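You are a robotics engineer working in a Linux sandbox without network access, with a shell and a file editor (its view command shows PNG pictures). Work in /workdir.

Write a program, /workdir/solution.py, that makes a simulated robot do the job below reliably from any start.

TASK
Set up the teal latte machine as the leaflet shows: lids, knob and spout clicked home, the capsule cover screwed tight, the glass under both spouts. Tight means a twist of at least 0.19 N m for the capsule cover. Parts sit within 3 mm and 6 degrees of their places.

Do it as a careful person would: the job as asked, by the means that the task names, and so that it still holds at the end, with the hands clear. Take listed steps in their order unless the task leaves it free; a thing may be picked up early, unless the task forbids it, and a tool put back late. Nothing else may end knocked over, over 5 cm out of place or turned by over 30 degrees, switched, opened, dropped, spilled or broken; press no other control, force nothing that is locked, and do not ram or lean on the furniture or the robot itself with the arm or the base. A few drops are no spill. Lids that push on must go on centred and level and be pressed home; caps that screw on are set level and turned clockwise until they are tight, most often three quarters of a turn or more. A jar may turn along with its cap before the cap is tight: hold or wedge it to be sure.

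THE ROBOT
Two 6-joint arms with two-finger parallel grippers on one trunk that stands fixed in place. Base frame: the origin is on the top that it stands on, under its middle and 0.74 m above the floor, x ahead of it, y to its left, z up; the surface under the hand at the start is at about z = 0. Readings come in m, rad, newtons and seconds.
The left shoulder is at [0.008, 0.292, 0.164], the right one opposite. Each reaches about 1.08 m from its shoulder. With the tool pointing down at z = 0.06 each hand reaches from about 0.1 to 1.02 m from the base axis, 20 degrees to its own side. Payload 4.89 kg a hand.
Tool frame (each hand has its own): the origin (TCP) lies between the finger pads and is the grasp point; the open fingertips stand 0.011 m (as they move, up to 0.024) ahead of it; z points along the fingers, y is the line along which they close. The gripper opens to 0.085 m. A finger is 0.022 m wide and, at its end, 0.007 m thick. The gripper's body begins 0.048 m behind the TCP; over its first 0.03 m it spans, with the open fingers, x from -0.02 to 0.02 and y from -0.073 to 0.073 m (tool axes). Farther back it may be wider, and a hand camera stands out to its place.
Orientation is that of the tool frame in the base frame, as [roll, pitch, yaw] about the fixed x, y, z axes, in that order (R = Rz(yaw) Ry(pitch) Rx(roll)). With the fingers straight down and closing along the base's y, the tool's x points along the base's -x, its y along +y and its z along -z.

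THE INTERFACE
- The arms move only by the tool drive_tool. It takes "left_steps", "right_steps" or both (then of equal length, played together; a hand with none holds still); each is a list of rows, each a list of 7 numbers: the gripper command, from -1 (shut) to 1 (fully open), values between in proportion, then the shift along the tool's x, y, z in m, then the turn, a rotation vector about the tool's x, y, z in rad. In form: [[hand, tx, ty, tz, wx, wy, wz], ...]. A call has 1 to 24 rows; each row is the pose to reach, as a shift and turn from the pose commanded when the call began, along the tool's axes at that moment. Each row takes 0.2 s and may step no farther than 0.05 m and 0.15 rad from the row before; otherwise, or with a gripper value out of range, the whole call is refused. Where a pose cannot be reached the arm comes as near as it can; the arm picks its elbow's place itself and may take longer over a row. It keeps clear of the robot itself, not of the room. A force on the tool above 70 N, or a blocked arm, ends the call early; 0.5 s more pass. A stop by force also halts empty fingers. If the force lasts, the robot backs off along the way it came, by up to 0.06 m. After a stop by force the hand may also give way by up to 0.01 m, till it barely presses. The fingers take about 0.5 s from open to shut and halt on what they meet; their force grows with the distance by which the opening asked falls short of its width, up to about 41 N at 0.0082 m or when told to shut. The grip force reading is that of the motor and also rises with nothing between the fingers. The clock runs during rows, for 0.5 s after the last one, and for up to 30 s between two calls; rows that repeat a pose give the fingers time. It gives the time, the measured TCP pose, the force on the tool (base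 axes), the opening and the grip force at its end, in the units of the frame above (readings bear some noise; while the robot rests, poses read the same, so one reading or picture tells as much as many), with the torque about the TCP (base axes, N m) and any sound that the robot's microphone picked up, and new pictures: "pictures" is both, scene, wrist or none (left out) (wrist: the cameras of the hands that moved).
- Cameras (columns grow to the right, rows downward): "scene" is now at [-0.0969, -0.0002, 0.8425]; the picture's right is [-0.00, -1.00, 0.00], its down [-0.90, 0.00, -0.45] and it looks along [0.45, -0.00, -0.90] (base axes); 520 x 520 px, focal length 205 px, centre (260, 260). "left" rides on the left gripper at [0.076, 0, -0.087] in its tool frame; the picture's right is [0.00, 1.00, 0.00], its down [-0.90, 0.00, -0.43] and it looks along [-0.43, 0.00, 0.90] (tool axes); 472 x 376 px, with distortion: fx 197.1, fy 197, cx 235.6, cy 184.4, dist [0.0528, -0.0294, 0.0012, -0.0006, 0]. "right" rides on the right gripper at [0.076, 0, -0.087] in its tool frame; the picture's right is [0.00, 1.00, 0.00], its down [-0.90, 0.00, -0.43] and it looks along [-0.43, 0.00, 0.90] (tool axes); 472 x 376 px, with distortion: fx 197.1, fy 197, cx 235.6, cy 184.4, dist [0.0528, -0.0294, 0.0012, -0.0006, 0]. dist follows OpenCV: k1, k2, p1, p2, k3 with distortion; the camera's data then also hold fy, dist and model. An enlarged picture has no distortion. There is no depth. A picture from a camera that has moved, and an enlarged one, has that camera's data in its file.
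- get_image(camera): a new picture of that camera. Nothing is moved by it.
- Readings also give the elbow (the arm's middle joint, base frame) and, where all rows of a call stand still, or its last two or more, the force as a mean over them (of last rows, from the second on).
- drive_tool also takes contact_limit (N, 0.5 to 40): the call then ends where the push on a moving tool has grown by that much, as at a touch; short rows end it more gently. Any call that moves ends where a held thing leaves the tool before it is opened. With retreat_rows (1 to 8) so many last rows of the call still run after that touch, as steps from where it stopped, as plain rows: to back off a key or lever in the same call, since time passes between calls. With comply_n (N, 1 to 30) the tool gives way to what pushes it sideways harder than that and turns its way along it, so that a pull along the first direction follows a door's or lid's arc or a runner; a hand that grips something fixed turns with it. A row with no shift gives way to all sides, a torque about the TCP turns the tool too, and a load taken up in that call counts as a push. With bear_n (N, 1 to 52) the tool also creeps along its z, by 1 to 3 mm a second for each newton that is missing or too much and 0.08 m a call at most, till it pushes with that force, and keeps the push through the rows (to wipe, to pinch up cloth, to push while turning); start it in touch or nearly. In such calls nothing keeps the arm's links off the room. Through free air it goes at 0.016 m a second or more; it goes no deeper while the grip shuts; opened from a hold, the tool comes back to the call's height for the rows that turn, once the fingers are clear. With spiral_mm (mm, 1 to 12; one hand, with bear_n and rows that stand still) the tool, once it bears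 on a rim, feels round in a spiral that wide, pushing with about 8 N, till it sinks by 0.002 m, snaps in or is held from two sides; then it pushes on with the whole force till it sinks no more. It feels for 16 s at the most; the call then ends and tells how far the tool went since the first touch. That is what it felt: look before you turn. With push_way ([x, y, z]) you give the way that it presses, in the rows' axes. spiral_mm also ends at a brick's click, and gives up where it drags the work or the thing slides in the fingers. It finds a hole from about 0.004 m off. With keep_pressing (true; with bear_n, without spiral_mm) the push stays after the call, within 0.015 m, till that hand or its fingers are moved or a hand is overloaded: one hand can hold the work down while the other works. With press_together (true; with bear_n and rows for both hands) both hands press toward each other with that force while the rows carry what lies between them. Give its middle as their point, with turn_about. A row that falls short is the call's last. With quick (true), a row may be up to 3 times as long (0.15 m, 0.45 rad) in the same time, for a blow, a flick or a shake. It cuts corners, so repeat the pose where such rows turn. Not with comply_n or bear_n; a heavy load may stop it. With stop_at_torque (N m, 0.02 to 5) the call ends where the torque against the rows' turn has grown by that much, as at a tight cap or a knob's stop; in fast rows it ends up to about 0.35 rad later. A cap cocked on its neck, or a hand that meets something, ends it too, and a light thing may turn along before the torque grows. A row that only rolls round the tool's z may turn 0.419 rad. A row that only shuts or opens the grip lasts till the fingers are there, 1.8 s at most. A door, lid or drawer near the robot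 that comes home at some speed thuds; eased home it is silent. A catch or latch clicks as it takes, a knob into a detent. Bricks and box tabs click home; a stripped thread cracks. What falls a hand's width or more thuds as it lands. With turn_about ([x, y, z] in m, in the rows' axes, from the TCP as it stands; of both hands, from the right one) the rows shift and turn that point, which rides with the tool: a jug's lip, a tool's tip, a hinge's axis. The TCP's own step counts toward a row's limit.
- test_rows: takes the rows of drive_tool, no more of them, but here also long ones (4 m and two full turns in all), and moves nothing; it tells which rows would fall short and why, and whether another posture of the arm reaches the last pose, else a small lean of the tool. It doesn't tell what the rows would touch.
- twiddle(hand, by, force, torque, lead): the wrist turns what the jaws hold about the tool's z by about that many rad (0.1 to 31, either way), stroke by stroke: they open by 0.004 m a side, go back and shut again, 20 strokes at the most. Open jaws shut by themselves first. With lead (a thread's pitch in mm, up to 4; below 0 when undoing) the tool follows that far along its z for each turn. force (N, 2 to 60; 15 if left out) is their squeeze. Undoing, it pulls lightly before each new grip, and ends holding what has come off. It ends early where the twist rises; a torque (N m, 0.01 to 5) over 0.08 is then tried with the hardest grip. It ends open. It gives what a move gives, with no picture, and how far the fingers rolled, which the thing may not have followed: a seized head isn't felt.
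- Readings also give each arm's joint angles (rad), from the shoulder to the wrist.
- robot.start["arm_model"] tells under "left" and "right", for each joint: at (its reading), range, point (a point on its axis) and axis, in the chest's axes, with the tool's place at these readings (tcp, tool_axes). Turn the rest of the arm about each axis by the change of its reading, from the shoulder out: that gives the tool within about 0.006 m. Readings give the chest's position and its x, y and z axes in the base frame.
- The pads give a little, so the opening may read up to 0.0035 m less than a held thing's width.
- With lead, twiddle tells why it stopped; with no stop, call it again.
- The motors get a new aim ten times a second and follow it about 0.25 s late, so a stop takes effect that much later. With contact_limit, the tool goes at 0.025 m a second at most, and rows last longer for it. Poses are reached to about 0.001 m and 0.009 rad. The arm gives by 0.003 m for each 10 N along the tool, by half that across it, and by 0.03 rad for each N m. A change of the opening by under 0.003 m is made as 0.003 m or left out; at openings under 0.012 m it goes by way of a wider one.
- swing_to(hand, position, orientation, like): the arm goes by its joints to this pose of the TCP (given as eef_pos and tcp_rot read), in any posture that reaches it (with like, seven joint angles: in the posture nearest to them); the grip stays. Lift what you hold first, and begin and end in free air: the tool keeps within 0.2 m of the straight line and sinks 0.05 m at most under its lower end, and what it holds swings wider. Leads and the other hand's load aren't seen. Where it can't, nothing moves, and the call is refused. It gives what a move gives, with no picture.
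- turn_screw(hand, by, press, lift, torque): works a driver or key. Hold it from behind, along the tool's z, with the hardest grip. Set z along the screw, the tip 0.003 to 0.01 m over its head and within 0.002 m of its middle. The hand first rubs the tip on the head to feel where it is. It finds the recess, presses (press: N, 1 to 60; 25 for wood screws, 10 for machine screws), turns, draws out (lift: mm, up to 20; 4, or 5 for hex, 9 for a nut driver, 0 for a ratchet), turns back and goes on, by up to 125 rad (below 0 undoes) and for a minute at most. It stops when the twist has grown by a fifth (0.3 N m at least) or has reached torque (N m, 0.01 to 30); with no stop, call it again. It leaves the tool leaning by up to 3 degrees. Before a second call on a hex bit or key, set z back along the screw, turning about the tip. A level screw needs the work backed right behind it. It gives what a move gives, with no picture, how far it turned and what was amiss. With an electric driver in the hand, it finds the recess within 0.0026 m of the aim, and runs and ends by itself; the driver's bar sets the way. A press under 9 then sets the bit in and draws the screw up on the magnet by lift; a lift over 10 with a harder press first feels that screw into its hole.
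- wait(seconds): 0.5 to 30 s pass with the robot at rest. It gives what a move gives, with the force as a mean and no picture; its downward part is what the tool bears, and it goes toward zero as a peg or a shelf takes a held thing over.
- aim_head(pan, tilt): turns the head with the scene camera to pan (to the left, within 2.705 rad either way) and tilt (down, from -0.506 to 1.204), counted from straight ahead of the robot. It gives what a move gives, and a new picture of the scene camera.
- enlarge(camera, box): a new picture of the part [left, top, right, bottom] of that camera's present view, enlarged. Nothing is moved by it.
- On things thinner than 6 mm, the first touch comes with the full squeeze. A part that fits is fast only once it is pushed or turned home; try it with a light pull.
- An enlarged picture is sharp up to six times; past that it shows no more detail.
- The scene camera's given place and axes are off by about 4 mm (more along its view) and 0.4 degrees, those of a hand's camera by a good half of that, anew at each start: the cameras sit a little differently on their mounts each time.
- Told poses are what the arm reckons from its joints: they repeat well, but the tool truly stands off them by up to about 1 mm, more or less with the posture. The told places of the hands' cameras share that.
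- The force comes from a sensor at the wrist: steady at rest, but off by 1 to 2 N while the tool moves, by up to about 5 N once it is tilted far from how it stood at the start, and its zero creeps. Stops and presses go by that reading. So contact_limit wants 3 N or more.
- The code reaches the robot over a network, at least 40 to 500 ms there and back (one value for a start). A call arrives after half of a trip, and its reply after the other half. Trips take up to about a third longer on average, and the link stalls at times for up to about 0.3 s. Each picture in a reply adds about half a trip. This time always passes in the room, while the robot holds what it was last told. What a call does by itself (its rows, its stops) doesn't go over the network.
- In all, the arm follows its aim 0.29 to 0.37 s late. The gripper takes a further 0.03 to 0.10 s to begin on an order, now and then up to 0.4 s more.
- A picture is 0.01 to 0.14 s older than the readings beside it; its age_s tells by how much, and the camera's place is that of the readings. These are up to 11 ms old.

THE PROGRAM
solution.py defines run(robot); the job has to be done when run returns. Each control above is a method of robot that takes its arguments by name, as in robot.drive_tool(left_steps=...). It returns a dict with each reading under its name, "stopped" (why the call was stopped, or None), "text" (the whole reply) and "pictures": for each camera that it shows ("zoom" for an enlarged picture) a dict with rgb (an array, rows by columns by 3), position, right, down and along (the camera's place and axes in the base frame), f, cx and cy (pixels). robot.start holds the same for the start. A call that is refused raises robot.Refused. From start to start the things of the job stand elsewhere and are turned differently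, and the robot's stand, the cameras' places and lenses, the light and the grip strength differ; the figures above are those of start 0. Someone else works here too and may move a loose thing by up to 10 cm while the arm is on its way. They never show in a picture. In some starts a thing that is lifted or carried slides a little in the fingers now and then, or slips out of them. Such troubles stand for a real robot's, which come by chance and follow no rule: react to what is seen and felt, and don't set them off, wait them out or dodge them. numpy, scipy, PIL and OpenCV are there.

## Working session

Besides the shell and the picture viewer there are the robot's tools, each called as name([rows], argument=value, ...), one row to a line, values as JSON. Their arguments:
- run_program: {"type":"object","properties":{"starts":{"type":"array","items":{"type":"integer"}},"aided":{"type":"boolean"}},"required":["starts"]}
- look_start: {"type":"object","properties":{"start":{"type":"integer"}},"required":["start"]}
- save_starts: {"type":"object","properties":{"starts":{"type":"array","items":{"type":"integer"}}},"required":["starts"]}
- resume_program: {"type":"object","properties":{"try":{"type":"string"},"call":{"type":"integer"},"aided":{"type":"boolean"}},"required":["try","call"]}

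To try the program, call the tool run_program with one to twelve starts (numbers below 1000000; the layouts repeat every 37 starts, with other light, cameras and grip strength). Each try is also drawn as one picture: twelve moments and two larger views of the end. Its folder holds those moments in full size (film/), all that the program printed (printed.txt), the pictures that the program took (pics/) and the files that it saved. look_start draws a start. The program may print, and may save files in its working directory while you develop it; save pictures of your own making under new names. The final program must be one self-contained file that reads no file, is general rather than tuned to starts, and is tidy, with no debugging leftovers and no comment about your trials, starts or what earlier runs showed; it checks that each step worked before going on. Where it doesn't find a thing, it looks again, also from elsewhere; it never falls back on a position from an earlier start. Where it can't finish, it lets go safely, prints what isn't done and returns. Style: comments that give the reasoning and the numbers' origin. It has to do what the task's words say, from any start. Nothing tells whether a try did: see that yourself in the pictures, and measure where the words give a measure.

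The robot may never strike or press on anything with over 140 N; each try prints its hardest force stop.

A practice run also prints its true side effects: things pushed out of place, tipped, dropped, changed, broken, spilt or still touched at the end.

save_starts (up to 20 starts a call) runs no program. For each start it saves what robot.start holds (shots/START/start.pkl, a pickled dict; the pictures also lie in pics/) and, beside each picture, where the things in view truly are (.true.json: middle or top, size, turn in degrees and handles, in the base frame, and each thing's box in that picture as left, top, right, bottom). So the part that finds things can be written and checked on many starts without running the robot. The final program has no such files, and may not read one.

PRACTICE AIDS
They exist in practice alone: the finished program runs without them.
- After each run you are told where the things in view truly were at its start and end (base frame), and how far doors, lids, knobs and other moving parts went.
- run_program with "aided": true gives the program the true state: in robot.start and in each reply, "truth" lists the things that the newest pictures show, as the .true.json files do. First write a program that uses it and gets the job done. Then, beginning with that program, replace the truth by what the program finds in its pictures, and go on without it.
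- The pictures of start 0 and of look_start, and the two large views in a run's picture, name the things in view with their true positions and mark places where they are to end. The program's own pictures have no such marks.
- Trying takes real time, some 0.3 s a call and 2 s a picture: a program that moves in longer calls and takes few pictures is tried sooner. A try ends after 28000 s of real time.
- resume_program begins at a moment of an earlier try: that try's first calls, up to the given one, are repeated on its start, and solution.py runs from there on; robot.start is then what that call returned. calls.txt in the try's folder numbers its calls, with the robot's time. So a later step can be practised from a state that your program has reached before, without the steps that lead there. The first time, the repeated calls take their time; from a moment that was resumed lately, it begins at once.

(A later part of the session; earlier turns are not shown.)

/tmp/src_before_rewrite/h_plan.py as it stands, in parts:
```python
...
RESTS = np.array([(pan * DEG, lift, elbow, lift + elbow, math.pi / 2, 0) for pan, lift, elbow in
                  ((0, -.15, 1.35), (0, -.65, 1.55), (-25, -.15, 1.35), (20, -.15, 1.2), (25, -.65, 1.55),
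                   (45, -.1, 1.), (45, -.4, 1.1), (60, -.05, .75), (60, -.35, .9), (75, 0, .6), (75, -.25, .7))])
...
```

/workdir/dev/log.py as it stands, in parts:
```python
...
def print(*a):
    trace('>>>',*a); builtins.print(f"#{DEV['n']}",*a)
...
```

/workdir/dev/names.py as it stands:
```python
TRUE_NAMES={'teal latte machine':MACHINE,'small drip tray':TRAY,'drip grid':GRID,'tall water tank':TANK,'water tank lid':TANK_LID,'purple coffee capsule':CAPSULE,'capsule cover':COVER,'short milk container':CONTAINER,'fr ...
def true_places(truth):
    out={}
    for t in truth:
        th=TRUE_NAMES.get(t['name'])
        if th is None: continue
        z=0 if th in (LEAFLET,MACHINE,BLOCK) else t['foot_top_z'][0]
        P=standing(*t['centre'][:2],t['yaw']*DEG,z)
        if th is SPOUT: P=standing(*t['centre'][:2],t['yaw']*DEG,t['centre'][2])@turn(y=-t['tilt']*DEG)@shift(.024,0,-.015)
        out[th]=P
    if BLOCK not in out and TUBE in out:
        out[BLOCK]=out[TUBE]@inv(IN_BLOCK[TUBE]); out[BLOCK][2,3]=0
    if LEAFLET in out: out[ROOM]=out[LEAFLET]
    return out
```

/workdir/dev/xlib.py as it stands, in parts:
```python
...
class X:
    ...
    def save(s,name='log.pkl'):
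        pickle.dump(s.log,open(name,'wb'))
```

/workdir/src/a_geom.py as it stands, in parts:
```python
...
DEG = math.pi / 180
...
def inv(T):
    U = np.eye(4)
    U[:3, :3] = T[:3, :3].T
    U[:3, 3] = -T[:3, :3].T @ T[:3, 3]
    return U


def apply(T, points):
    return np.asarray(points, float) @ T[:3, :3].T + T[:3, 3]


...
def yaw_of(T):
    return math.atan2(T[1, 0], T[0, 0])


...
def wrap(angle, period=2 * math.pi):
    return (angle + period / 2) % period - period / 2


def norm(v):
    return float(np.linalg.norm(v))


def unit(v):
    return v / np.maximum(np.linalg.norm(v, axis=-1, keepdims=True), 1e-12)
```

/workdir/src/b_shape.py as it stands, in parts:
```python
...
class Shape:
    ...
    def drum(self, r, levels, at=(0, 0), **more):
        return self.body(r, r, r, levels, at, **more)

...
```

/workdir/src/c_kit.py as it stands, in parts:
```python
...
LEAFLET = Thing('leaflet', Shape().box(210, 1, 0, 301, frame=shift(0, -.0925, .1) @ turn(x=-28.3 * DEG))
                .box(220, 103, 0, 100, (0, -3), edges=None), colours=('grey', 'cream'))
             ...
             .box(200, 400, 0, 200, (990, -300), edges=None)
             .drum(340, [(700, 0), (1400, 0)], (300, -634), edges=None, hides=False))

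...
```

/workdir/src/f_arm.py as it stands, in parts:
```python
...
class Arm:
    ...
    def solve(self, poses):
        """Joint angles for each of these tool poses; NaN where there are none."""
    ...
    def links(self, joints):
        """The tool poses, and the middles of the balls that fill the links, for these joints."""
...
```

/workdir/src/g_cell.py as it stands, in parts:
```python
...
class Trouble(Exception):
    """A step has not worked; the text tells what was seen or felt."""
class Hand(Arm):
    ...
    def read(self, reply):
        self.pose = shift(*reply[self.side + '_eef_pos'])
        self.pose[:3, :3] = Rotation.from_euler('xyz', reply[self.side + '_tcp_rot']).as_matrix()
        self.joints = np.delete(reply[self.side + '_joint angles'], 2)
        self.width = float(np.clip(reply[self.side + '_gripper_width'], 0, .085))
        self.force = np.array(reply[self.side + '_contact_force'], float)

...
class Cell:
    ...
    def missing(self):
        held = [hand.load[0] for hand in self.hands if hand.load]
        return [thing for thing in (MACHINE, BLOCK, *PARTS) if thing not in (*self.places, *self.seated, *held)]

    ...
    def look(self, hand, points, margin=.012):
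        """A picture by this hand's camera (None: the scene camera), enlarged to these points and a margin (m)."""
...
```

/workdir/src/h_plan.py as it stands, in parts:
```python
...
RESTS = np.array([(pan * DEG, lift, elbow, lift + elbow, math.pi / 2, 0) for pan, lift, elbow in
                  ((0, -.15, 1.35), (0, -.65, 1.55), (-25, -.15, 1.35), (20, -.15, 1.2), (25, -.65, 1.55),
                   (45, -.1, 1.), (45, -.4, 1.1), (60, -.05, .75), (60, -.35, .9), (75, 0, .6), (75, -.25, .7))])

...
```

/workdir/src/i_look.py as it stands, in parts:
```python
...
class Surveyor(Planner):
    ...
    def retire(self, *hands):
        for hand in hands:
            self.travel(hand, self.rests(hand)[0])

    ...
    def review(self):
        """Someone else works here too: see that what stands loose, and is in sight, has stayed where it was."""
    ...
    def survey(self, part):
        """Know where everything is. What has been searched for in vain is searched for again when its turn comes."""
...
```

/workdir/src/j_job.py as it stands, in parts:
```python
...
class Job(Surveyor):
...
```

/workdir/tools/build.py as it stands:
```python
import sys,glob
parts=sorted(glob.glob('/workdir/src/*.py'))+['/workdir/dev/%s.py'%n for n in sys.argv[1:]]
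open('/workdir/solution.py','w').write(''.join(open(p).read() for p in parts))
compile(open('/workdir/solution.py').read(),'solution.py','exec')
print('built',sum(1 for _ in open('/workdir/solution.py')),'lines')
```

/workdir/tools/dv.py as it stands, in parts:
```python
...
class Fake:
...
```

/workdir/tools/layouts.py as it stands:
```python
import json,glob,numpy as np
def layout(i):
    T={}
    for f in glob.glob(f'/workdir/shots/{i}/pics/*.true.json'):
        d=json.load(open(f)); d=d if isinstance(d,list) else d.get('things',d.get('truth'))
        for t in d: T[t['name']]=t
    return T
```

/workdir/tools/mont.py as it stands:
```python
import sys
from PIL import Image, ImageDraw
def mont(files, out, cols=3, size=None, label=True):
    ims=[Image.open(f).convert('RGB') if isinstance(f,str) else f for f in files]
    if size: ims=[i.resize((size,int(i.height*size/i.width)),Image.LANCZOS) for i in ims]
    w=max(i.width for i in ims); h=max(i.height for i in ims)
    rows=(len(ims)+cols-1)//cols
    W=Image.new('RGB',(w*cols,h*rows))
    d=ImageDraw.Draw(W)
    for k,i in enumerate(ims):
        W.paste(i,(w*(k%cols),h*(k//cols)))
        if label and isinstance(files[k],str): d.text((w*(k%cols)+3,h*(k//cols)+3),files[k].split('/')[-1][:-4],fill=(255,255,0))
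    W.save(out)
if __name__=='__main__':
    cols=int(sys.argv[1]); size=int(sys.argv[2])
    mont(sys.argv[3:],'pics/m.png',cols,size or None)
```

```bash
cd /workdir && cat > /tmp/lamp.py <<'EOF'
exec(open('tools/dv.py').read())
out,truth=pickle.load(open('runs/011_start42/look.pkl','rb'))
L=true_places(truth)[LEAFLET]; print('leaflet',L[:3,3],yaw_of(L)/DEG)
def ray(p,uv):
    K=np.array([[p['f'],0,p['cx']],[0,p['f'],p['cy']],[0,0,1]])
    x=cv2.undistortPoints(np.array([[uv]],float),K,np.array(p.get('dist',[0]*5),float))[0,0]
    return np.array(p['position']),unit(x[0]*np.array(p['right'])+x[1]*np.array(p['down'])+np.array(p['along']))
def tri(rs):
    A=sum(np.eye(3)-np.outer(d,d) for o,d in rs); b=sum((np.eye(3)-np.outer(d,d))@o for o,d in rs); X=np.linalg.solve(A,b)
    return X,[norm(np.cross(X-o,d)) for o,d in rs]
for a,b in (((160,124),(114,70)),((238,281),(254,239)),((262,118),(302,50)),((355,115),(377,31))):
    X,e=tri([ray(out[0],a),ray(out[1],b)]); print(X,np.round(e,3),'leaflet frame',apply(inv(L),X))
for uv in ((0,82),(250,255),(480,415),(519,421)):
    o,d=ray(out[2],uv); 
    for z in (.70,.74): X=o+d*(z-o[2])/d[2]; print(uv,z,X,apply(inv(L),X))
j=Job(Fake(5)); h=j.hands[1]
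for r in RESTS:
    b=h.links(r)[1][0]; top=b[:,2]+h.RADII; print(r[:3],'top %.3f'%top.max(),'balls over .69',b[top>.69][[0,-1]] if (top>.69).any() else '')
EOF
python3 /tmp/lamp.py
```

```text
leaflet [0.62 0.03 0.  ] -90.0
[ 0.1  -0.56  0.74] [0.02 0.02] leaflet frame [ 0.59 -0.53  0.74]
[-0.27 -0.07  0.73] [0.01 0.01] leaflet frame [ 0.1  -0.9   0.73]
[ 0.09 -0.29  1.1 ] [0.08 0.08] leaflet frame [ 0.32 -0.53  1.1 ]
[-0.01 -0.25  1.77] [0. 0.] leaflet frame [ 0.28 -0.63  1.77]
(0, 82) 0.7 [ 0.16 -0.64  0.7 ] [ 0.67 -0.46  0.7 ]
(0, 82) 0.74 [ 0.07 -0.5   0.74] [ 0.53 -0.55  0.74]
(250, 255) 0.7 [-0.19 -0.2   0.7 ] [ 0.23 -0.81  0.7 ]
(250, 255) 0.74 [-0.19 -0.17  0.74] [ 0.2  -0.81  0.74]
(480, 415) 0.7 [-0.29 -0.08  0.7 ] [ 0.11 -0.91  0.7 ]
(480, 415) 0.74 [-0.26 -0.08  0.74] [ 0.11 -0.88  0.74]
(519, 421) 0.7 [-0.31 -0.07  0.7 ] [ 0.1  -0.93  0.7 ]
(519, 421) 0.74 [-0.27 -0.07  0.74] [ 0.1  -0.9   0.74]
[ 0.   -0.15  1.35] top 0.796 balls over .69 [[ 0.15 -0.41  0.65]
 [ 0.46 -0.29  0.68]]
[ 0.   -0.65  1.55] top 0.816 balls over .69 [[ 0.02 -0.41  0.68]
 [ 0.21 -0.29  0.7 ]]
[-0.44 -0.15  1.35] top 0.796 balls over .69 [[ 0.15 -0.45  0.65]
 [ 0.48 -0.47  0.68]]
[ 0.35 -0.15  1.2 ] top 0.849 balls over .69 [[ 0.13 -0.39  0.67]
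 [ 0.37 -0.17  0.73]]
[ 0.44 -0.65  1.55] top 0.816 balls over .69 [[ 0.02 -0.43  0.68]
 [ 0.14 -0.24  0.7 ]]
[ 0.79 -0.1   1.  ] top 0.901 balls over .69 [[ 0.09 -0.38  0.66]
 [ 0.22 -0.07  0.78]]
[ 0.79 -0.4   1.1 ] top 0.925 balls over .69 [[ 0.01 -0.46  0.68]
 [ 0.1  -0.19  0.81]]
[ 1.05 -0.05  0.75] top 0.958 balls over .69 [[ 0.08 -0.37  0.67]
 [ 0.11 -0.07  0.84]]
[ 1.05 -0.35  0.9 ] top 0.967 balls over .69 [[ 0.01 -0.49  0.66]
 [ 0.02 -0.22  0.85]]
[1.31 0.   0.6 ] top 0.983 balls over .69 [[ 0.07 -0.36  0.68]
 [ 0.01 -0.07  0.86]]
[ 1.31 -0.25  0.7 ] top 0.999 balls over .69 [[ 0.04 -0.47  0.68]
 [-0.03 -0.23  0.88]]
```

```bash
cd /workdir && cat > /tmp/lamp2.py <<'EOF'
exec(open('tools/dv.py').read())
j=Job(Fake(5))
for r in range(37,49):
    L=pickle.load(open(glob.glob(f'/workdir/runs/009_start{r}/log.pkl')[0],'rb')); best=(9,)
    for p in L:
        c=apply(p['places']['leaflet'],(.28,-.63,0))
        for h in j.hands:
            b=h.links(p['hands'][h.side]['joints'])[1][0]; m=b[:,2]+h.RADII>.76
            if m.any(): best=min(best,((np.hypot(*(b[m]-c)[:,:2].T)-h.RADII[m]).min().round(3),h.side,p['n'],tuple(p['hands'][h.side]['joints'][:3].round(2).tolist())))
    print(r,c[:2],best)
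EOF
python3 /tmp/lamp2.py
```

```text
37 [-0.01 -0.35] (np.float64(0.304), 'right', 11, (-0.0, -0.15, 1.35))
38 [-0.01 -0.3 ] (np.float64(0.296), 'right', 60, (-0.0, -0.16, 1.35))
39 [-0.05 -0.25] (np.float64(0.04), 'right', 329, (0.44, -0.65, 1.55))
40 [-0.01 -0.2 ] (np.float64(0.302), 'left', 102, (0.78, -0.1, 1.0))
41 [-0.07 -0.19] (np.float64(0.366), 'right', 60, (0.0, -0.15, 1.35))
42 [-0.01 -0.25] (np.float64(0.298), 'right', 72, (0.0, -0.15, 1.35))
43 [-0.01 -0.2 ] (np.float64(0.302), 'left', 131, (0.78, -0.1, 1.0))
44 [ 0.   -0.33] (np.float64(0.29), 'right', 60, (-0.0, -0.15, 1.35))
45 [-0.11 -0.32] (np.float64(0.397), 'right', 60, (-0.0, -0.16, 1.35))
46 [-0.01 -0.35] (np.float64(0.302), 'right', 60, (-0.0, -0.16, 1.35))
47 [-0.06 -0.3 ] (np.float64(0.348), 'right', 11, (0.0, -0.15, 1.35))
48 [-0.01 -0.2 ] (np.float64(0.306), 'right', 141, (0.0, -0.15, 1.35))
```

```bash
cd /workdir && python3 - <<'EOF'
def sub(path, a, b, n=1):
    s=open(path).read(); assert s.count(a)>=1, (path,a); assert n==0 or s.count(a)==n,(path,a,s.count(a)); open(path,'w').write(s.replace(a,b))
sub('src/c_kit.py', ".drum(340, [(700, 0), (1400, 0)], (300, -634),", ".drum(320, [(725, 0), (1400, 0)], (285, -630),")
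sub('src/h_plan.py', '''                  ((0, -.15, 1.35), (0, -.65, 1.55), (-25, -.15, 1.35), (20, -.15, 1.2), (25, -.65, 1.55),
                   (45, -.1, 1.), (45, -.4, 1.1), (60, -.05, .75), (60, -.35, .9), (75, 0, .6), (75, -.25, .7))])''',
'''                  ((0, -.25, 1.7), (0, -.7, 1.95), (-25, -.25, 1.7), (-25, -.7, 1.95), (20, -.15, 1.55), (25, -.7, 1.95),
                   (0, -.15, 1.35), (0, -1.05, 2.05), (25, -1.05, 2.05), (50, -1.05, 2.05), (20, .15, .9),
                   (45, -.1, 1.), (45, .25, .75), (45, -.4, 1.1), (60, -.05, .75), (60, .3, .5), (75, 0, .6))])''')
EOF
(python3 dev/t2.py q 0 1 2 3 4 5 > /tmp/a.txt 2>&1 & python3 dev/t2.py q 6 7 8 9 10 11 > /tmp/b.txt 2>&1; wait); cat /tmp/a.txt /tmp/b.txt
```

```text
layout 0 [11, 9] start gaps [array([50.]), array([50.])]
[] 14 s
layout 1 [9, 9] start gaps [array([50.]), array([50.])]
[] 8 s
layout 2 [12, 9] start gaps [array([50.]), array([50.])]
  * drip tray       cost   9.1 left  rest    0,-0.2 tilt   30 w 74 cam dir   -90 goal [520. 400.] t 9.8
['drip tray for drip tray'] 18 s
layout 3 [11, 9] start gaps [array([50.]), array([50.])]
[] 11 s
layout 4 [13, 10] start gaps [array([-5.62]), array([21.44])]
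['drip grid for drip grid', 'tank lid for tank lid'] 31 s
layout 5 [12, 9] start gaps [array([50.]), array([5.58])]
[] 10 s
layout 6 [11, 9] start gaps [array([50.]), array([50.])]
['glass for drip tray'] 16 s
layout 7 [11, 9] start gaps [array([50.]), array([50.])]
[] 11 s
layout 8 [11, 10] start gaps [array([50.]), array([45.85])]
['drip tray for drip tray', 'capsule cover for capsule cover'] 20 s
layout 9 [11, 9] start gaps [array([50.]), array([49.])]
[] 8 s
layout 10 [10, 9] start gaps [array([50.]), array([50.])]
[] 14 s
layout 11 [11, 9] start gaps [array([24.81]), array([5.7])]
['capsule cover for drip tray'] 12 s
```

```bash
cd /workdir && cat > dev/only_survey.py <<'EOF'
def _only(self,part):
    self.survey(part)
    TP=true_places(DEV['truth'].values())
    e={t.name:(round(norm((T-TP[t])[:3,3])*1e3,1),round(wrap(yaw_of(T)-yaw_of(TP[t]),t.period or 1e-9)/DEG)) for t,T in self.places.items() if t in TP}
    print('missing',[t.name for t in self.missing()],'worst',{k:v for k,v in e.items() if v[0]>2.5 or abs(v[1])>2})
    self.retire(*self.hands); self.review(); print('doubts',[t.name for t,_ in self.hunches])
    raise Trouble('x')
Job.install=_only
EOF
python3 tools/build.py names log only_survey; (nohup python3 dev/t11.py 0 40 > /tmp/rand.txt 2>&1 &)
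```

```text
built 2102 lines
```

run_program(starts=[37,41,45], aided=true)

```text
start 37: the program ran to its end; ended at 227 s after 109 calls; force stops 0; side effects: none; picture: runs/012_start37/film.png
truly, at the start (base frame, m): teal latte machine middle [0.373, -0.061, 0.092], turned -94.0 degrees; small drip tray middle [0.122, -0.079, 0.012], turned -168.0 degrees; drip grid middle [0.526, 0.214, 0.007], turned 114.0 degrees; tall water tank middle [0.259, 0.342, 0.07], turned -142.0 degrees; short milk container middle [0.468, -0.384, 0.048], turned 72.0 degrees; suction tube middle [0.273, -0.353, 0.069], turned -79.0 degrees; latte glass middle [0.171, 0.129, 0.038], turned -28.0 degrees; water tank lid middle [0.461, 0.332, 0.013], turned -142.0 degrees; capsule cover middle [0.222, 0.026, 0.023], turned -92.0 degrees; frothing lid middle [0.366, -0.378, 0.015], turned 92.0 degrees; milk spout middle [0.259, -0.282, 0.038], turned -79.0 degrees; leaflet middle [0.624, -0.07, 0.233], turned -90.0 degrees; letter d middle [0.443, -0.546, 0.038], turned -90.0 degrees; letter e middle [0.443, -0.592, 0.038], turned -90.0 degrees; letter h middle [0.387, -0.546, 0.038], turned -90.0 degrees
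truly, at the end (base frame, m): teal latte machine middle [0.373, -0.061, 0.092], turned -94.0 degrees; small drip tray middle [0.122, -0.079, 0.012], turned -168.0 degrees; drip grid middle [0.526, 0.214, 0.007], turned 114.0 degrees; tall water tank middle [0.259, 0.342, 0.07], turned -142.0 degrees; short milk container middle [0.468, -0.384, 0.048], turned 72.0 degrees; suction tube middle [0.273, -0.353, 0.069], turned -79.0 degrees; latte glass middle [0.171, 0.129, 0.038], turned -28.0 degrees; water tank lid middle [0.461, 0.332, 0.013], turned -142.0 degrees; capsule cover middle [0.222, 0.026, 0.023], turned -92.0 degrees; frothing lid middle [0.366, -0.378, 0.015], turned 92.0 degrees; froth knob middle [0.251, -0.424, 0.011], turned -26.0 degrees; milk spout middle [0.259, -0.282, 0.038], turned -79.0 degrees; leaflet middle [0.624, -0.07, 0.233], turned -90.0 degrees; drying block middle [0.264, -0.308, 0.018], turned -79.0 degrees; letter d middle [0.443, -0.546, 0.038], turned -90.0 degrees; letter h middle [0.387, -0.546, 0.038], turned -90.0 degrees
#96 missing ['suction tube'] worst {'leaflet': (14.0, 2), 'room': (14.0, 2), 'drip grid': (10.1, 0), 'capsule cover': (1.9, -6), 'milk spout': (25.2, 0), 'water tank': (3.2, 0), 'drying block': (45.0, -179), 'drip tray': (3.5, 0)}
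#108 doubts []
#108 Giving up: x.
#108 Not fitted: drip tray, drip grid, water tank, tank lid, capsule, capsule cover, milk container, frothing lid, suction tube, froth knob, milk spout, glass.
off: 12
calls 109 time 225 cpu 42

start 41: the program ran to its end; ended at 156 s after 77 calls; force stops 0; side effects: none; picture: runs/012_start41/film.png
truly, at the start (base frame, m): teal latte machine middle [0.345, 0.083, 0.092], turned -90.0 degrees; small drip tray middle [0.381, 0.349, 0.012], turned -28.0 degrees; drip grid middle [0.053, 0.105, 0.007], turned -126.0 degrees; tall water tank middle [0.543, 0.41, 0.07], turned 28.0 degrees; purple coffee capsule middle [0.199, 0.117, 0.013], turned 127.0 degrees; short milk container middle [0.475, -0.208, 0.048], turned -56.0 degrees; suction tube middle [0.227, -0.209, 0.069], turned -98.0 degrees; latte glass middle [0.3, 0.54, 0.038], turned -78.0 degrees; capsule cover middle [0.192, 0.01, 0.023], turned -81.0 degrees; frothing lid middle [0.332, -0.194, 0.015], turned 44.0 degrees; froth knob middle [0.205, -0.054, 0.011], turned 100.0 degrees; milk spout middle [0.237, -0.137, 0.038], turned -98.0 degrees; leaflet middle [0.568, 0.074, 0.233], turned -91.0 degrees; letter d middle [0.393, -0.396, 0.038], turned -90.0 degrees; letter h middle [0.337, -0.396, 0.038], turned -90.0 degrees; letter e middle [0.393, -0.442, 0.038], turned -90.0 degrees
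truly, at the end (base frame, m): teal latte machine middle [0.345, 0.083, 0.092], turned -90.0 degrees; small drip tray middle [0.381, 0.349, 0.012], turned -28.0 degrees; drip grid middle [0.053, 0.105, 0.007], turned -126.0 degrees; tall water tank middle [0.543, 0.41, 0.07], turned 28.0 degrees; purple coffee capsule middle [0.199, 0.117, 0.013], turned 127.0 degrees; short milk container middle [0.475, -0.208, 0.048], turned -56.0 degrees; suction tube middle [0.227, -0.209, 0.069], turned -98.0 degrees; latte glass middle [0.3, 0.54, 0.038], turned -78.0 degrees; capsule cover middle [0.192, 0.01, 0.023], turned -81.0 degrees; frothing lid middle [0.332, -0.194, 0.015], turned 44.0 degrees; froth knob middle [0.205, -0.054, 0.011], turned 100.0 degrees; milk spout middle [0.237, -0.137, 0.038], turned -98.0 degrees; leaflet middle [0.568, 0.074, 0.233], turned -91.0 degrees; letter d middle [0.393, -0.396, 0.038], turned -90.0 degrees; letter h middle [0.337, -0.396, 0.038], turned -90.0 degrees; letter e middle [0.393, -0.442, 0.038], turned -90.0 degrees
#66 missing [] worst {'leaflet': (7.9, 0), 'room': (7.9, 0), 'drip grid': (18.3, 0), 'drip tray': (406.4, 82), 'milk spout': (27.9, -1), 'suction tube': (6.9, 0)}
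#76 doubts []
#76 Giving up: x.
#76 Not fitted: drip tray, drip grid, water tank, tank lid, capsule, capsule cover, milk container, frothing lid, suction tube, froth knob, milk spout, glass.
off: 12
calls 77 time 154 cpu 39

start 45: the program ran to its end; ended at 156 s after 62 calls; force stops 0; side effects: none; picture: runs/012_start45/film.png
truly, at the start (base frame, m): teal latte machine middle [0.306, -0.015, 0.092], turned -88.0 degrees; small drip tray middle [0.204, 0.197, 0.012], turned -115.0 degrees; drip grid middle [0.402, 0.263, 0.007], turned -13.0 degrees; tall water tank middle [0.308, 0.213, 0.07], turned -75.0 degrees; purple coffee capsule middle [0.171, 0.033, 0.013], turned 124.0 degrees; short milk container middle [0.064, -0.163, 0.048], turned -138.0 degrees; suction tube middle [0.213, -0.319, 0.069], turned -84.0 degrees; latte glass middle [0.164, 0.296, 0.038], turned 147.0 degrees; water tank lid middle [0.388, 0.396, 0.013], turned -138.0 degrees; capsule cover middle [0.065, 0.089, 0.023], turned -151.0 degrees; frothing lid middle [0.32, -0.34, 0.015], turned -113.0 degrees; froth knob middle [0.429, -0.283, 0.011], turned 117.0 degrees; milk spout middle [0.206, -0.247, 0.038], turned -84.0 degrees; leaflet middle [0.519, -0.027, 0.233], turned -89.0 degrees
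truly, at the end (base frame, m): teal latte machine middle [0.306, -0.015, 0.092], turned -88.0 degrees; small drip tray middle [0.204, 0.197, 0.012], turned -115.0 degrees; drip grid middle [0.402, 0.263, 0.007], turned -13.0 degrees; tall water tank middle [0.308, 0.213, 0.07], turned -75.0 degrees; purple coffee capsule middle [0.171, 0.033, 0.013], turned 124.0 degrees; short milk container middle [0.064, -0.163, 0.048], turned -138.0 degrees; suction tube middle [0.213, -0.319, 0.069], turned -84.0 degrees; latte glass middle [0.164, 0.296, 0.038], turned 147.0 degrees; water tank lid middle [0.388, 0.396, 0.013], turned -138.0 degrees; capsule cover middle [0.065, 0.089, 0.023], turned -151.0 degrees; frothing lid middle [0.32, -0.34, 0.015], turned -113.0 degrees; froth knob middle [0.429, -0.283, 0.011], turned 117.0 degrees; milk spout middle [0.206, -0.247, 0.038], turned -84.0 degrees; leaflet middle [0.519, -0.027, 0.233], turned -89.0 degrees; letter d middle [0.343, -0.496, 0.038], turned -90.0 degrees; letter h middle [0.287, -0.496, 0.038], turned -90.0 degrees
#51 missing [] worst {'leaflet': (7.1, 0), 'room': (7.1, 0), 'drip tray': (210.1, -78), 'milk container': (4.1, 0), 'suction tube': (6.7, 0), 'tank lid': (3.0, -1)}
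#61 doubts []
#61 Giving up: x.
#61 Not fitted: drip tray, drip grid, water tank, tank lid, capsule, capsule cover, milk container, frothing lid, suction tube, froth knob, milk spout, glass.
off: 12
calls 62 time 151 cpu 36
```

```bash
cd /workdir && cut -c1-170 runs/012_start37/trace.txt | head -150
```

```text
#0 t=0 == get_bearings
    #1 search 2 things, 1 views, 6.2 s []
        0.73 leaflet [615.3  -67.39   0.  ] lean 0 vs truth [-8.7   2.61  0.  ] 0.2
        0.72 leaflet [615.31 -67.39   0.  ] lean 0 vs truth [-8.69  2.61  0.  ] 0.2
        0.68 machine [369.72 -59.23   0.  ] lean 0 vs truth [-3.28  1.77  0.  ] -0.1
        0.53 leaflet [ 617.14 -316.95    0.  ] lean 0 vs truth [  -6.86 -246.95    0.  ] 0.2
        0.39 machine [370.2  -59.16   0.  ] lean 0 vs truth [-2.8   1.84  0.  ] 179.7
#1 t=0 == tiles
    #7 search 13 things, 6 views, 13.0 s []
        0.77 drip grid [519.78 215.55   0.  ] lean 0 vs truth [-6.22  1.55  0.  ] 0.3
        0.72 frothing lid [ 362.8  -376.16    0.  ] lean 0 vs truth [-3.2   1.84  0.  ] 0.1
        0.70 capsule cover [218.11  27.45   0.  ] lean 0 vs truth [-3.89  1.45  0.  ] 0.9
        0.70 glass [166.96 129.97   0.  ] lean 0 vs truth [-4.04  0.97  0.  ] 0.0
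        0.69 drying block [ 261.26 -306.8     0.  ] lean 0 vs truth [-2.87  0.55  0.  ] 0.7
        0.67 water tank [253.13 344.92   0.  ] lean 0 vs truth [-5.87  2.92  0.  ] 1.1
        0.65 tank lid [455.4  333.92   0.  ] lean 0 vs truth [-5.6   1.92  0.  ] 0.2
        0.63 suction tube [ 273.14 -355.09    0.  ] lean 0 vs truth [ 0.14 -2.09 -6.  ] -0.0
        0.63 capsule cover [218.17  27.47   0.  ] lean 0 vs truth [-3.83  1.47  0.  ] -18.2
        0.60 milk container [ 463.84 -381.76    0.  ] lean 0 vs truth [-4.16  2.24  0.  ] 0.5
        0.60 milk container [ 463.58 -381.56    0.  ] lean 0 vs truth [-4.42  2.44  0.  ] 0.6
        0.60 drip grid [528.22 219.36   0.  ] lean 0 vs truth [2.22 5.36 0.  ] 0.4
        0.59 drying block [ 259.96 -302.05    0.  ] lean 0 vs truth [-4.17  5.3   0.  ] 0.6
        0.58 drying block [ 270.2  -350.54    0.  ] lean 0 vs truth [  6.07 -43.19   0.  ] -179.1
        0.57 drip tray [118.37 -78.64   0.  ] lean 0 vs truth [-3.63  0.36  0.  ] 0.0
        0.53 drip grid [536.86 223.3    0.  ] lean 0 vs truth [10.86  9.3   0.  ] 0.3
#7 t=0 == calibrate left
#7 t=0 == go_and_see left machine    
#10 t=25 == go_and_see left machine    
#12 t=30 == go_and_see left machine    
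    mount [-1.92 -3.44 -2.44] [-0.43 -0.13  0.06] machine vs truth [ 0.03 -0.01 -0.01] -0.5 leaflet vs truth [-8.7   2.61  0.  ] 0.2
#14 t=36 == calibrate right
#14 t=36 == go_and_see right machine    
#17 t=42 == go_and_see right machine    
#19 t=46 == go_and_see right machine    
    mount [-2.29  0.28 -0.11] [-0.41  0.31  0.21] machine vs truth [-0.18  0.92 -0.04] -0.0 leaflet vs truth [-8.7   2.61  0.  ] 0.2
    mount [-1.43  2.44 -2.11] [ 0.37  0.16 -0.13] machine vs truth [-0.18  0.92 -0.04] -0.0 leaflet vs truth [-13.01   5.3    0.  ] 2.1
    #24 search 13 things, 1 views, 1.6 s ['drip grid']
        0.48 drip grid [535.54 217.39   0.  ] lean 0 vs truth [9.54 3.39 0.  ] -0.0
        0.46 tank lid [522.09 210.62   0.  ] lean 0 vs truth [  61.09 -121.38    0.  ] -14.1
        0.46 tank lid [533.58 215.68   0.  ] lean 0 vs truth [  72.58 -116.32    0.  ] -14.1
    #25 search 12 things, 1 views, 0.6 s ['frothing lid']
        0.84 frothing lid [ 366.15 -376.8     0.  ] lean 0 vs truth [0.15 1.2  0.  ] 0.2
        0.52 frothing lid [ 366.14 -376.83    0.  ] lean 0 vs truth [0.14 1.17 0.  ] -179.8
        0.40 frothing lid [ 375.57 -388.32    0.  ] lean 0 vs truth [  9.57 -10.32   0.  ] -179.8
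#25 t=56 == go_and_see left capsule cover  
    #27 search 11 things, 1 views, 0.9 s ['capsule cover']
        0.62 capsule cover [221.53  27.84   0.  ] lean 0 vs truth [-0.47  1.84  0.  ] -5.7
        0.62 capsule cover [221.51  27.85   0.  ] lean 0 vs truth [-0.49  1.85  0.  ] 2.0
        0.34 milk spout [220.63  14.59   0.  ] lean 0 vs truth [-43.09 320.89 -24.28] -12.9
    #28 search 10 things, 1 views, 0.5 s ['glass']
        0.78 glass [170.25 130.67   0.  ] lean 0 vs truth [-0.75  1.67  0.  ] -0.0
    #29 search 9 things, 1 views, 1.4 s ['drying block']
        0.74 drying block [ 263.13 -307.07    0.  ] lean 0 vs truth [-0.87  0.93  0.  ] 0.7
        0.74 drying block [ 263.12 -307.1     0.  ] lean 0 vs truth [-0.88  0.9   0.  ] 0.7
        0.62 milk spout [ 256.93 -305.51    0.  ] lean 0 vs truth [ -6.8    0.79 -24.28] 0.4
#29 t=63 == go_and_see left water tank  
    #31 search 8 things, 1 views, 0.7 s ['water tank']
        0.70 water tank [256.71 344.22   0.  ] lean 0 vs truth [-2.29  2.22  0.  ] -0.2
        0.46 water tank [247.63 334.31   0.  ] lean 0 vs truth [-11.37  -7.69   0.  ] -0.3
        0.38 water tank [235.21 324.77   0.  ] lean 0 vs truth [-23.79 -17.23   0.  ] -0.4
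    #32 search 7 things, 1 views, 0.6 s ['tank lid']
        0.50 tank lid [461.76 331.89   0.  ] lean 0 vs truth [ 0.76 -0.11  0.  ] -0.2
        0.43 drip tray [460.02 331.47   0.  ] lean 0 vs truth [338.02 410.47   0.  ] -64.2
        0.38 tank lid [446.4  319.02   0.  ] lean 0 vs truth [-14.6  -12.98   0.  ] -0.2
    #33 search 6 things, 1 views, 0.6 s ['suction tube']
        0.74 froth knob [ 250.69 -424.45    0.  ] lean 0 vs truth [-0.31 -0.45  0.  ] 0.0
        0.62 suction tube [ 271.4  -354.85    0.  ] lean 0 vs truth [-1.6  -1.85 -6.  ] -0.0
        0.54 drying block [ 261.21 -300.2     0.  ] lean 0 vs truth [-2.79  7.8   0.  ] 0.7
    #34 search 6 things, 1 views, 0.4 s ['milk container']
        0.75 milk container [ 468.45 -382.89    0.  ] lean 0 vs truth [0.45 1.11 0.  ] 0.9
        0.36 milk container [ 460.58 -369.      0.  ] lean 0 vs truth [-7.42 15.    0.  ] 89.1
    #35 search 5 things, 1 views, 1.1 s ['drying block']
        0.72 drying block [ 262.77 -308.25    0.  ] lean 0 vs truth [-1.23 -0.25  0.  ] 0.8
        0.72 drying block [ 262.77 -308.25    0.  ] lean 0 vs truth [-1.23 -0.25  0.  ] 0.8
        0.72 froth knob [ 250.61 -424.47    0.  ] lean 0 vs truth [-0.39 -0.47  0.  ] 0.0
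#35 t=72 == go_and_see right suction tube  
    #38 search 3 things, 1 views, 0.1 s ['suction tube']
        0.34 suction tube [ 233.04 -287.86    0.  ] lean 0 vs truth [-39.96  65.14  -6.  ] 0.0
    #39 search 3 things, 1 views, 0.5 s ['drip tray']
        0.57 drip tray [118.55 -78.37   0.  ] lean 0 vs truth [-3.45  0.63  0.  ] 0.4
        0.55 drip tray [123.79 -90.53   0.  ] lean 0 vs truth [  1.79 -11.53   0.  ] 0.3
        0.48 drip tray [118.32 -65.43   0.  ] lean 0 vs truth [-3.68 13.57  0.  ] 0.4
#41 t=87 == tiles
    #47 search 2 things, 7 views, 0.9 s []
#47 t=87 == go_and_see right patch  
    #49 search 2 things, 1 views, 0.1 s []
        0.63 capsule [ 150.72 -278.3     0.  ] lean 0 vs truth [-1.28  1.7   0.  ] -0.0
    #50 search 2 things, 1 views, 0.1 s ['capsule']
        0.65 capsule [ 151.13 -278.22    0.  ] lean 0 vs truth [-0.87  1.78  0.  ] -0.0
#50 t=94 == go_and_see left patch  
    #54 search 1 things, 1 views, 0.1 s []
#54 t=108 == go_and_see left patch  
#54 t=108 == go_and_see right patch  
    #56 search 1 things, 0 views, 0.0 s []
#56 t=116 == go_and_see right patch  
    #59 search 1 things, 1 views, 0.1 s []
#59 t=124 == go_and_see right patch  
    #61 search 1 things, 1 views, 0.1 s []
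#61 t=128 == go_and_see left patch  
#62 t=133 == go_and_see right patch  
    #64 search 1 things, 1 views, 0.1 s []
#64 t=137 == go_and_see left patch  
    #67 search 1 things, 1 views, 0.1 s []
#67 t=148 == go_and_see left patch  
    #69 search 1 things, 1 views, 0.1 s []
#69 t=151 == go_and_see right patch  
    #72 search 1 things, 1 views, 0.2 s []
#72 t=158 == go_and_see left patch  
    #75 search 1 things, 1 views, 0.1 s []
#75 t=167 == go_and_see right patch  
    #79 search 1 things, 1 views, 0.1 s []
#79 t=180 == go_and_see right patch  
    #81 search 1 things, 1 views, 0.1 s []
    #82 search 1 things, 1 views, 0.1 s []
#82 t=185 == go_and_see left patch  
    #85 search 1 things, 1 views, 0.1 s []
#85 t=195 == go_and_see right patch  
    #88 search 1 things, 1 views, 0.1 s []
#88 t=203 == go_and_see right patch  
    #90 search 1 things, 1 views, 0.1 s []
#90 t=206 == go_and_see left patch  
    #93 search 1 things, 1 views, 0.1 s []
#93 t=213 == go_and_see right patch  
    #96 search 1 things, 1 views, 0.1 s []
>>> missing ['suction tube'] worst {'leaflet': (14.0, 2), 'room': (14.0, 2), 'drip grid': (10.1, 0), 'capsule cover': (1.9, -6), 'milk spout': (25.2, 0), 'water tank': (3
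    #98 review right machine met 0.66 moved 1.4 
    #99 review left drip grid met 0.58 moved 0.5 
    #100 review right frothing lid met 0.96 moved 0.3 
    #101 review scene capsule cover met 0.79 moved 1.2 
    #102 review scene glass met 0.82 moved 1.6 
    #103 review scene water tank met 0.77 moved 0.9 
    #104 review left tank lid met 0.89 moved 0.6 
    #105 review right milk container met 0.86 moved 0.7 
    #106 review right froth knob met 0.88 moved 0.9 
    #107 review right drying block met 0.60 moved 0.7 
    #108 review scene drip tray met 0.59 moved 0.8 
>>> doubts []
>>> Giving up: x.
#108 t=225 == wind_up
#108 t=225 == back_off
#108 t=225 == back_off
>>> Not fitted: drip tray, drip grid, water tank, tank lid, capsule, capsule cover, milk container, frothing lid, suction tube, froth knob, milk spout, glass.
final drip tray [  32.47 -204.13   -8.  ] -74.0
final drip grid [-288.    178.44  -26.  ] 28.0
final water tank [-303.07 -161.83  -13.  ] -48.0
final tank lid [-307.18   40.37 -147.  ] -48.0
final capsule [ 230.88 -230.38 -175.  ] -0.0
final capsule cover [ -79.25 -181.9  -175.  ] 0.0
final milk container [220.59 162.3  -13.  ] -14.0
final frothing lid [ 221.72   60.13 -102.  ] -174.0
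```

```bash
cd /workdir && cut -c1-150 runs/012_start45/trace.txt | head -110; cat /tmp/rand.txt | grep -v "^  " | cut -c1-200
```

```text
#0 t=0 == get_bearings
    #1 search 2 things, 1 views, 5.4 s []
        0.73 leaflet [514.31 -24.06   0.  ] lean 0 vs truth [-4.69  2.94  0.  ] 0.4
        0.73 leaflet [514.32 -24.04   0.  ] lean 0 vs truth [-4.68  2.96  0.  ] 0.4
        0.69 machine [306.46 -13.83   0.  ] lean 0 vs truth [0.46 1.17 0.  ] 0.1
        0.52 leaflet [ 522.09 -271.85    0.  ] lean 0 vs truth [   3.09 -244.85    0.  ] 0.8
        0.40 machine [306.79 -13.71   0.  ] lean 0 vs truth [0.79 1.29 0.  ] 179.9
        0.34 machine [269.53 -15.     0.  ] lean 0 vs truth [-36.47   0.     0.  ] -179.7
#1 t=0 == tiles
    #7 search 13 things, 6 views, 14.5 s []
        0.75 frothing lid [ 321.81 -337.96    0.  ] lean 0 vs truth [1.81 2.04 0.  ] 0.0
        0.75 milk spout [ 219.74 -277.43    0.  ] lean 0 vs truth [ 11.16  -5.82 -24.28] -0.1
        0.74 drip grid [399.88 264.67   0.  ] lean 0 vs truth [-2.12  1.67  0.  ] 0.2
        0.73 milk container [  65.6  -163.95    0.  ] lean 0 vs truth [ 1.6  -0.95  0.  ] 0.3
        0.72 capsule cover [64.37 88.8   0.  ] lean 0 vs truth [-0.63 -0.2   0.  ] 1.6
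        0.72 water tank [309.1  215.16   0.  ] lean 0 vs truth [1.1  2.16 0.  ] 0.5
        0.72 suction tube [ 217.56 -320.1     0.  ] lean 0 vs truth [ 4.56 -1.1  -6.  ] -0.0
        0.72 glass [162.64 296.2    0.  ] lean 0 vs truth [-1.36  0.2   0.  ] -0.0
        0.71 capsule [170.03  33.58   0.  ] lean 0 vs truth [-0.97  0.58  0.  ] -0.0
        0.68 tank lid [384.8  396.54   0.  ] lean 0 vs truth [-3.2   0.54  0.  ] 0.1
        0.64 drying block [ 210.77 -271.78    0.  ] lean 0 vs truth [2.63 0.98 0.  ] 0.0
        0.60 drip tray [202.59 196.73   0.  ] lean 0 vs truth [-1.41 -0.27  0.  ] 0.3
        0.58 froth knob [ 429.73 -280.45    0.  ] lean 0 vs truth [0.73 2.55 0.  ] -0.0
        0.53 frothing lid [ 321.75 -337.94    0.  ] lean 0 vs truth [1.75 2.06 0.  ] -179.9
        0.52 milk spout [ 263.62 -364.41    0.  ] lean 0 vs truth [ 55.03 -92.79 -24.28] 40.4
        0.51 drip tray [196.71 199.43   0.  ] lean 0 vs truth [-7.29  2.43  0.  ] 0.3
#7 t=0 == calibrate left
#7 t=0 == go_and_see left machine    
#10 t=28 == go_and_see left machine    
#12 t=33 == go_and_see left machine    
    mount [-0.51 -1.2  -1.19] [-0.26 -0.01  0.2 ] machine vs truth [-0.55 -0.   -0.18] -0.6 leaflet vs truth [-4.69  2.94  0.  ] 0.4
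#14 t=39 == calibrate right
#14 t=39 == go_and_see right machine    
#17 t=47 == go_and_see right machine    
#19 t=51 == go_and_see right machine    
    mount [-1.96  1.76 -1.17] [ 0.02 -0.22 -0.38] machine vs truth [-0.19 -0.64 -0.21] -0.2 leaflet vs truth [-4.69  2.94  0.  ] 0.4
    mount [-0.72  1.62 -4.08] [0.14 0.13 0.29] machine vs truth [-0.19 -0.64 -0.21] -0.2 leaflet vs truth [7.03 0.92 0.  ] 0.1
    #24 search 13 things, 1 views, 0.7 s ['frothing lid']
        0.74 frothing lid [ 319.77 -340.15    0.  ] lean 0 vs truth [-0.23 -0.15  0.  ] -0.1
        0.44 frothing lid [ 319.76 -340.17    0.  ] lean 0 vs truth [-0.24 -0.17  0.  ] 179.9
        0.35 suction tube [ 329.27 -304.42    0.  ] lean 0 vs truth [116.27  14.58  -6.  ] 0.0
#24 t=62 == go_and_see right milk spout  
    #26 search 12 things, 1 views, 0.9 s ['milk spout']
        0.63 drying block [ 207.93 -273.45    0.  ] lean 0 vs truth [-1.07 -0.45  0.  ] -0.3
        0.50 drying block [ 212.35 -318.2     0.  ] lean 0 vs truth [  3.35 -45.2    0.  ] 179.5
        0.33 milk spout [ 196.16 -236.41    0.  ] lean 0 vs truth [-12.42  35.2  -24.28] 174.6
    #27 search 12 things, 1 views, 1.4 s ['drip grid']
        0.79 drip grid [402.34 262.9    0.  ] lean 0 vs truth [ 0.34 -0.1   0.  ] -0.4
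        0.50 drip grid [406.79 281.44   0.  ] lean 0 vs truth [ 4.79 18.44  0.  ] -0.4
        0.47 drip tray [402.96 264.41   0.  ] lean 0 vs truth [198.96  67.41   0.  ] -78.5
    #28 search 10 things, 1 views, 0.6 s ['milk container']
        0.65 milk container [  59.94 -163.75    0.  ] lean 0 vs truth [-4.06 -0.75  0.  ] -0.1
        0.65 milk container [  59.95 -163.74    0.  ] lean 0 vs truth [-4.05 -0.74  0.  ] -0.1
        0.31 froth knob [ 193.31 -223.29    0.  ] lean 0 vs truth [-235.69   59.71    0.  ] -0.0
#28 t=69 == go_and_see left capsule cover  
    #32 search 9 things, 1 views, 0.8 s ['capsule cover']
        0.76 capsule cover [62.83 88.37  0.  ] lean 0 vs truth [-2.17 -0.63  0.  ] -0.3
        0.76 capsule cover [62.88 88.37  0.  ] lean 0 vs truth [-2.12 -0.63  0.  ] -0.6
        0.65 capsule cover [62.88 88.38  0.  ] lean 0 vs truth [-2.12 -0.62  0.  ] -13.1
#32 t=87 == go_and_see left water tank  
    #34 search 8 things, 1 views, 1.3 s ['water tank']
        0.73 water tank [306.94 212.58   0.  ] lean 0 vs truth [-1.06 -0.42  0.  ] -0.6
        0.60 glass [163.38 297.     0.  ] lean 0 vs truth [-0.62  1.    0.  ] 0.0
        0.41 capsule [170.82  34.27   0.  ] lean 0 vs truth [-0.18  1.27  0.  ] -0.0
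#34 t=91 == go_and_see right suction tube  
    #38 search 7 things, 1 views, 0.9 s ['suction tube']
        0.61 milk spout [ 200.62 -274.47    0.  ] lean 0 vs truth [ -7.96  -2.85 -24.28] -0.2
        0.57 suction tube [ 210.91 -321.06    0.  ] lean 0 vs truth [-2.09 -2.06 -6.  ] -0.0
        0.57 drying block [ 208.3  -273.19    0.  ] lean 0 vs truth [-0.7  -0.19  0.  ] -0.5
#38 t=106 == go_and_see left glass  
    #41 search 6 things, 1 views, 0.6 s ['glass']
        0.74 glass [163.25 295.62   0.  ] lean 0 vs truth [-0.75 -0.38  0.  ] 0.0
        0.36 milk spout [188.2  223.33   0.  ] lean 0 vs truth [-20.39 494.94 -24.28] 135.3
        0.31 milk spout [188.16 222.83   0.  ] lean 0 vs truth [-20.42 494.44 -24.28] 163.9
#41 t=119 == go_and_see left capsule  
    #43 search 5 things, 1 views, 0.1 s ['capsule']
        0.64 capsule [170.25  32.98   0.  ] lean 0 vs truth [-0.75 -0.02  0.  ] 0.0
#43 t=123 == go_and_see left tank lid  
    #45 search 4 things, 1 views, 0.7 s ['tank lid']
        0.60 tank lid [385.04 396.59   0.  ] lean 0 vs truth [-2.96  0.59  0.  ] -0.7
        0.32 tank lid [394.2 401.9   0. ] lean 0 vs truth [6.2 5.9 0. ] -0.7
        0.31 milk spout [361.75 372.89   0.  ] lean 0 vs truth [153.16 644.51 -24.28] -48.5
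#45 t=128 == go_and_see right drying block  
    #48 search 3 things, 1 views, 0.7 s ['drying block']
        0.72 drying block [ 208.93 -273.7     0.  ] lean 0 vs truth [-0.07 -0.7   0.  ] -0.3
        0.65 milk spout [ 208.34 -264.77    0.  ] lean 0 vs truth [ -0.25   6.85 -24.28] -0.3
        0.49 drying block [ 207.24 -256.6     0.  ] lean 0 vs truth [-1.76 16.4   0.  ] -0.3
#48 t=140 == go_and_see right milk spout  
    #50 search 2 things, 1 views, 0.1 s ['milk spout']
        0.69 milk spout [ 208.48 -272.06   24.  ] lean 3 vs truth [-0.1  -0.44 -0.28] -1.0
    #51 search 1 things, 1 views, 0.1 s ['froth knob']
        0.70 froth knob [ 430.24 -283.05    0.  ] lean 0 vs truth [ 1.24 -0.05  0.  ] 0.0
>>> missing [] worst {'leaflet': (7.1, 0), 'room': (7.1, 0), 'drip tray': (210.1, -78), 'milk container': (4.1, 0), 'suction tube': (6.7, 0), 'tank li
    #53 review scene machine met 0.85 moved 0.1 
    #54 review right frothing lid met 0.96 moved 0.3 
    #55 review scene milk container met 0.78 moved 4.6 
    #56 review scene capsule cover met 0.91 moved 1.7 
    #57 review left water tank met 0.71 moved 1.6 
    #58 review scene capsule met 0.74 moved 0.4 
    #59 review left tank lid met 0.88 moved 4.3 
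    #60 review scene drying block met 0.73 moved 0.8 
    #61 review right froth knob met 0.78 moved 0.7 
>>> doubts []
>>> Giving up: x.
#61 t=151 == wind_up
#61 t=151 == back_off
#61 t=151 == back_off
>>> Not fitted: drip tray, drip grid, water tank, tank lid, capsule, capsule cover, milk container, frothing lid, suction tube, froth knob, milk spout
final drip tray [-218.43  -49.54   -8.  ] -27.0
final drip grid [-277.48  150.64  -26.  ] 75.0
seed 0 [381. -29.] [] 12 s
seed 1 [364. 101.] ['drip grid for drip grid'] 18 s
seed 2 [330. -23.] [] 27 s
seed 3 [307. -35.] [] 22 s
seed 4 [422.  17.] [] 15 s
seed 5 [404.  74.] ['froth knob for froth knob'] 12 s
seed 6 [368. -15.] [] 28 s
seed 7 [379.  90.] ['NONE froth knob'] 17 s
seed 8 [339. 108.] [] 21 s
seed 9 [412. -26.] [] 14 s
seed 10 [424. -41.] [] 15 s
seed 11 [312.  15.] ['frothing lid for frothing lid'] 15 s
seed 12 [329. 100.] ['water tank for drip tray', 'froth knob for froth knob'] 23 s
seed 13 [412.  83.] ['NONE suction tube'] 20 s
seed 14 [407. -11.] [] 13 s
seed 15 [389.  75.] ['drip tray for drip tray'] 13 s
seed 16 [372.   2.] [] 17 s
seed 17 [409. -49.] [] 14 s
seed 18 [349.  56.] ['drip tray for drip tray', 'frothing lid for frothing lid'] 21 s
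seed 19 [352.  96.] ['drip grid for drip grid'] 13 s
seed 20 [333.   8.] ['drip grid for drip tray', 'drip grid for drip grid', 'tank lid for tank lid'] 26 s
seed 21 [400.  35.] [] 12 s
seed 22 [344. -42.] [] 23 s
seed 23 [389.  42.] ['drip tray for drip tray'] 16 s
seed 24 [340.  -3.] ['drip grid for drip grid', 'capsule cover for capsule cover'] 24 s
seed 25 [317. -80.] [] 9 s
seed 26 [361. -35.] ['water tank for drip tray', 'drip grid for drip grid'] 35 s
seed 27 [389. -20.] [] 9 s
seed 28 [410.  88.] [] 12 s
seed 29 [302.  16.] ['NONE drip tray', 'capsule cover for capsule cover', 'NONE suction tube'] 35 s
seed 30 [327.   2.] [] 19 s
seed 31 [417. -67.] ['milk container for drip tray'] 16 s
seed 32 [317.  29.] [] 23 s
seed 33 [355.  28.] [] 10 s
seed 34 [296.  86.] ['frothing lid for drip tray', 'frothing lid for frothing lid'] 24 s
seed 35 [341.   7.] ['frothing lid for frothing lid'] 10 s
seed 36 [319.  -4.] [] 10 s
seed 37 [390.  46.] ['water tank for drip tray', 'drip grid for drip grid'] 17 s
seed 38 [361. -33.] ['frothing lid for frothing lid'] 20 s
seed 39 [363.  22.] ['water tank for drip tray', 'drip tray for drip tray'] 26 s
```

```bash
cd /workdir && python3 -c "
from PIL import Image
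import glob
f=[glob.glob(f'runs/012_start{s}/fits/{n:04d}_*')[0] for s,n in ((37,24),(37,32),(37,39),(37,29),(45,27),(45,28),(45,45),(45,26))]
W=Image.new('RGB',(472*4,376*2))
for k,x in enumerate(f): W.paste(Image.open(x),((k%4)*472,(k//4)*376))
W.save('/tmp/m.png')"; grep -A4 "\['drip grid'\]\|\['drip tray'\]" runs/012_start41/trace.txt | cut -c1-140
```

```text
    #28 search 12 things, 1 views, 1.7 s ['drip grid']
        0.52 drip grid [68.04 94.61  0.  ] lean 0 vs truth [ 15.04 -10.39   0.  ] 0.2
        0.51 drip grid [ 37.11 116.94   0.  ] lean 0 vs truth [-15.89  11.94   0.  ] 0.2
        0.47 drip tray [ 58.63 101.54   0.  ] lean 0 vs truth [-322.37 -247.46    0.  ] 82.3
#28 t=69 == go_and_see right milk spout  
```

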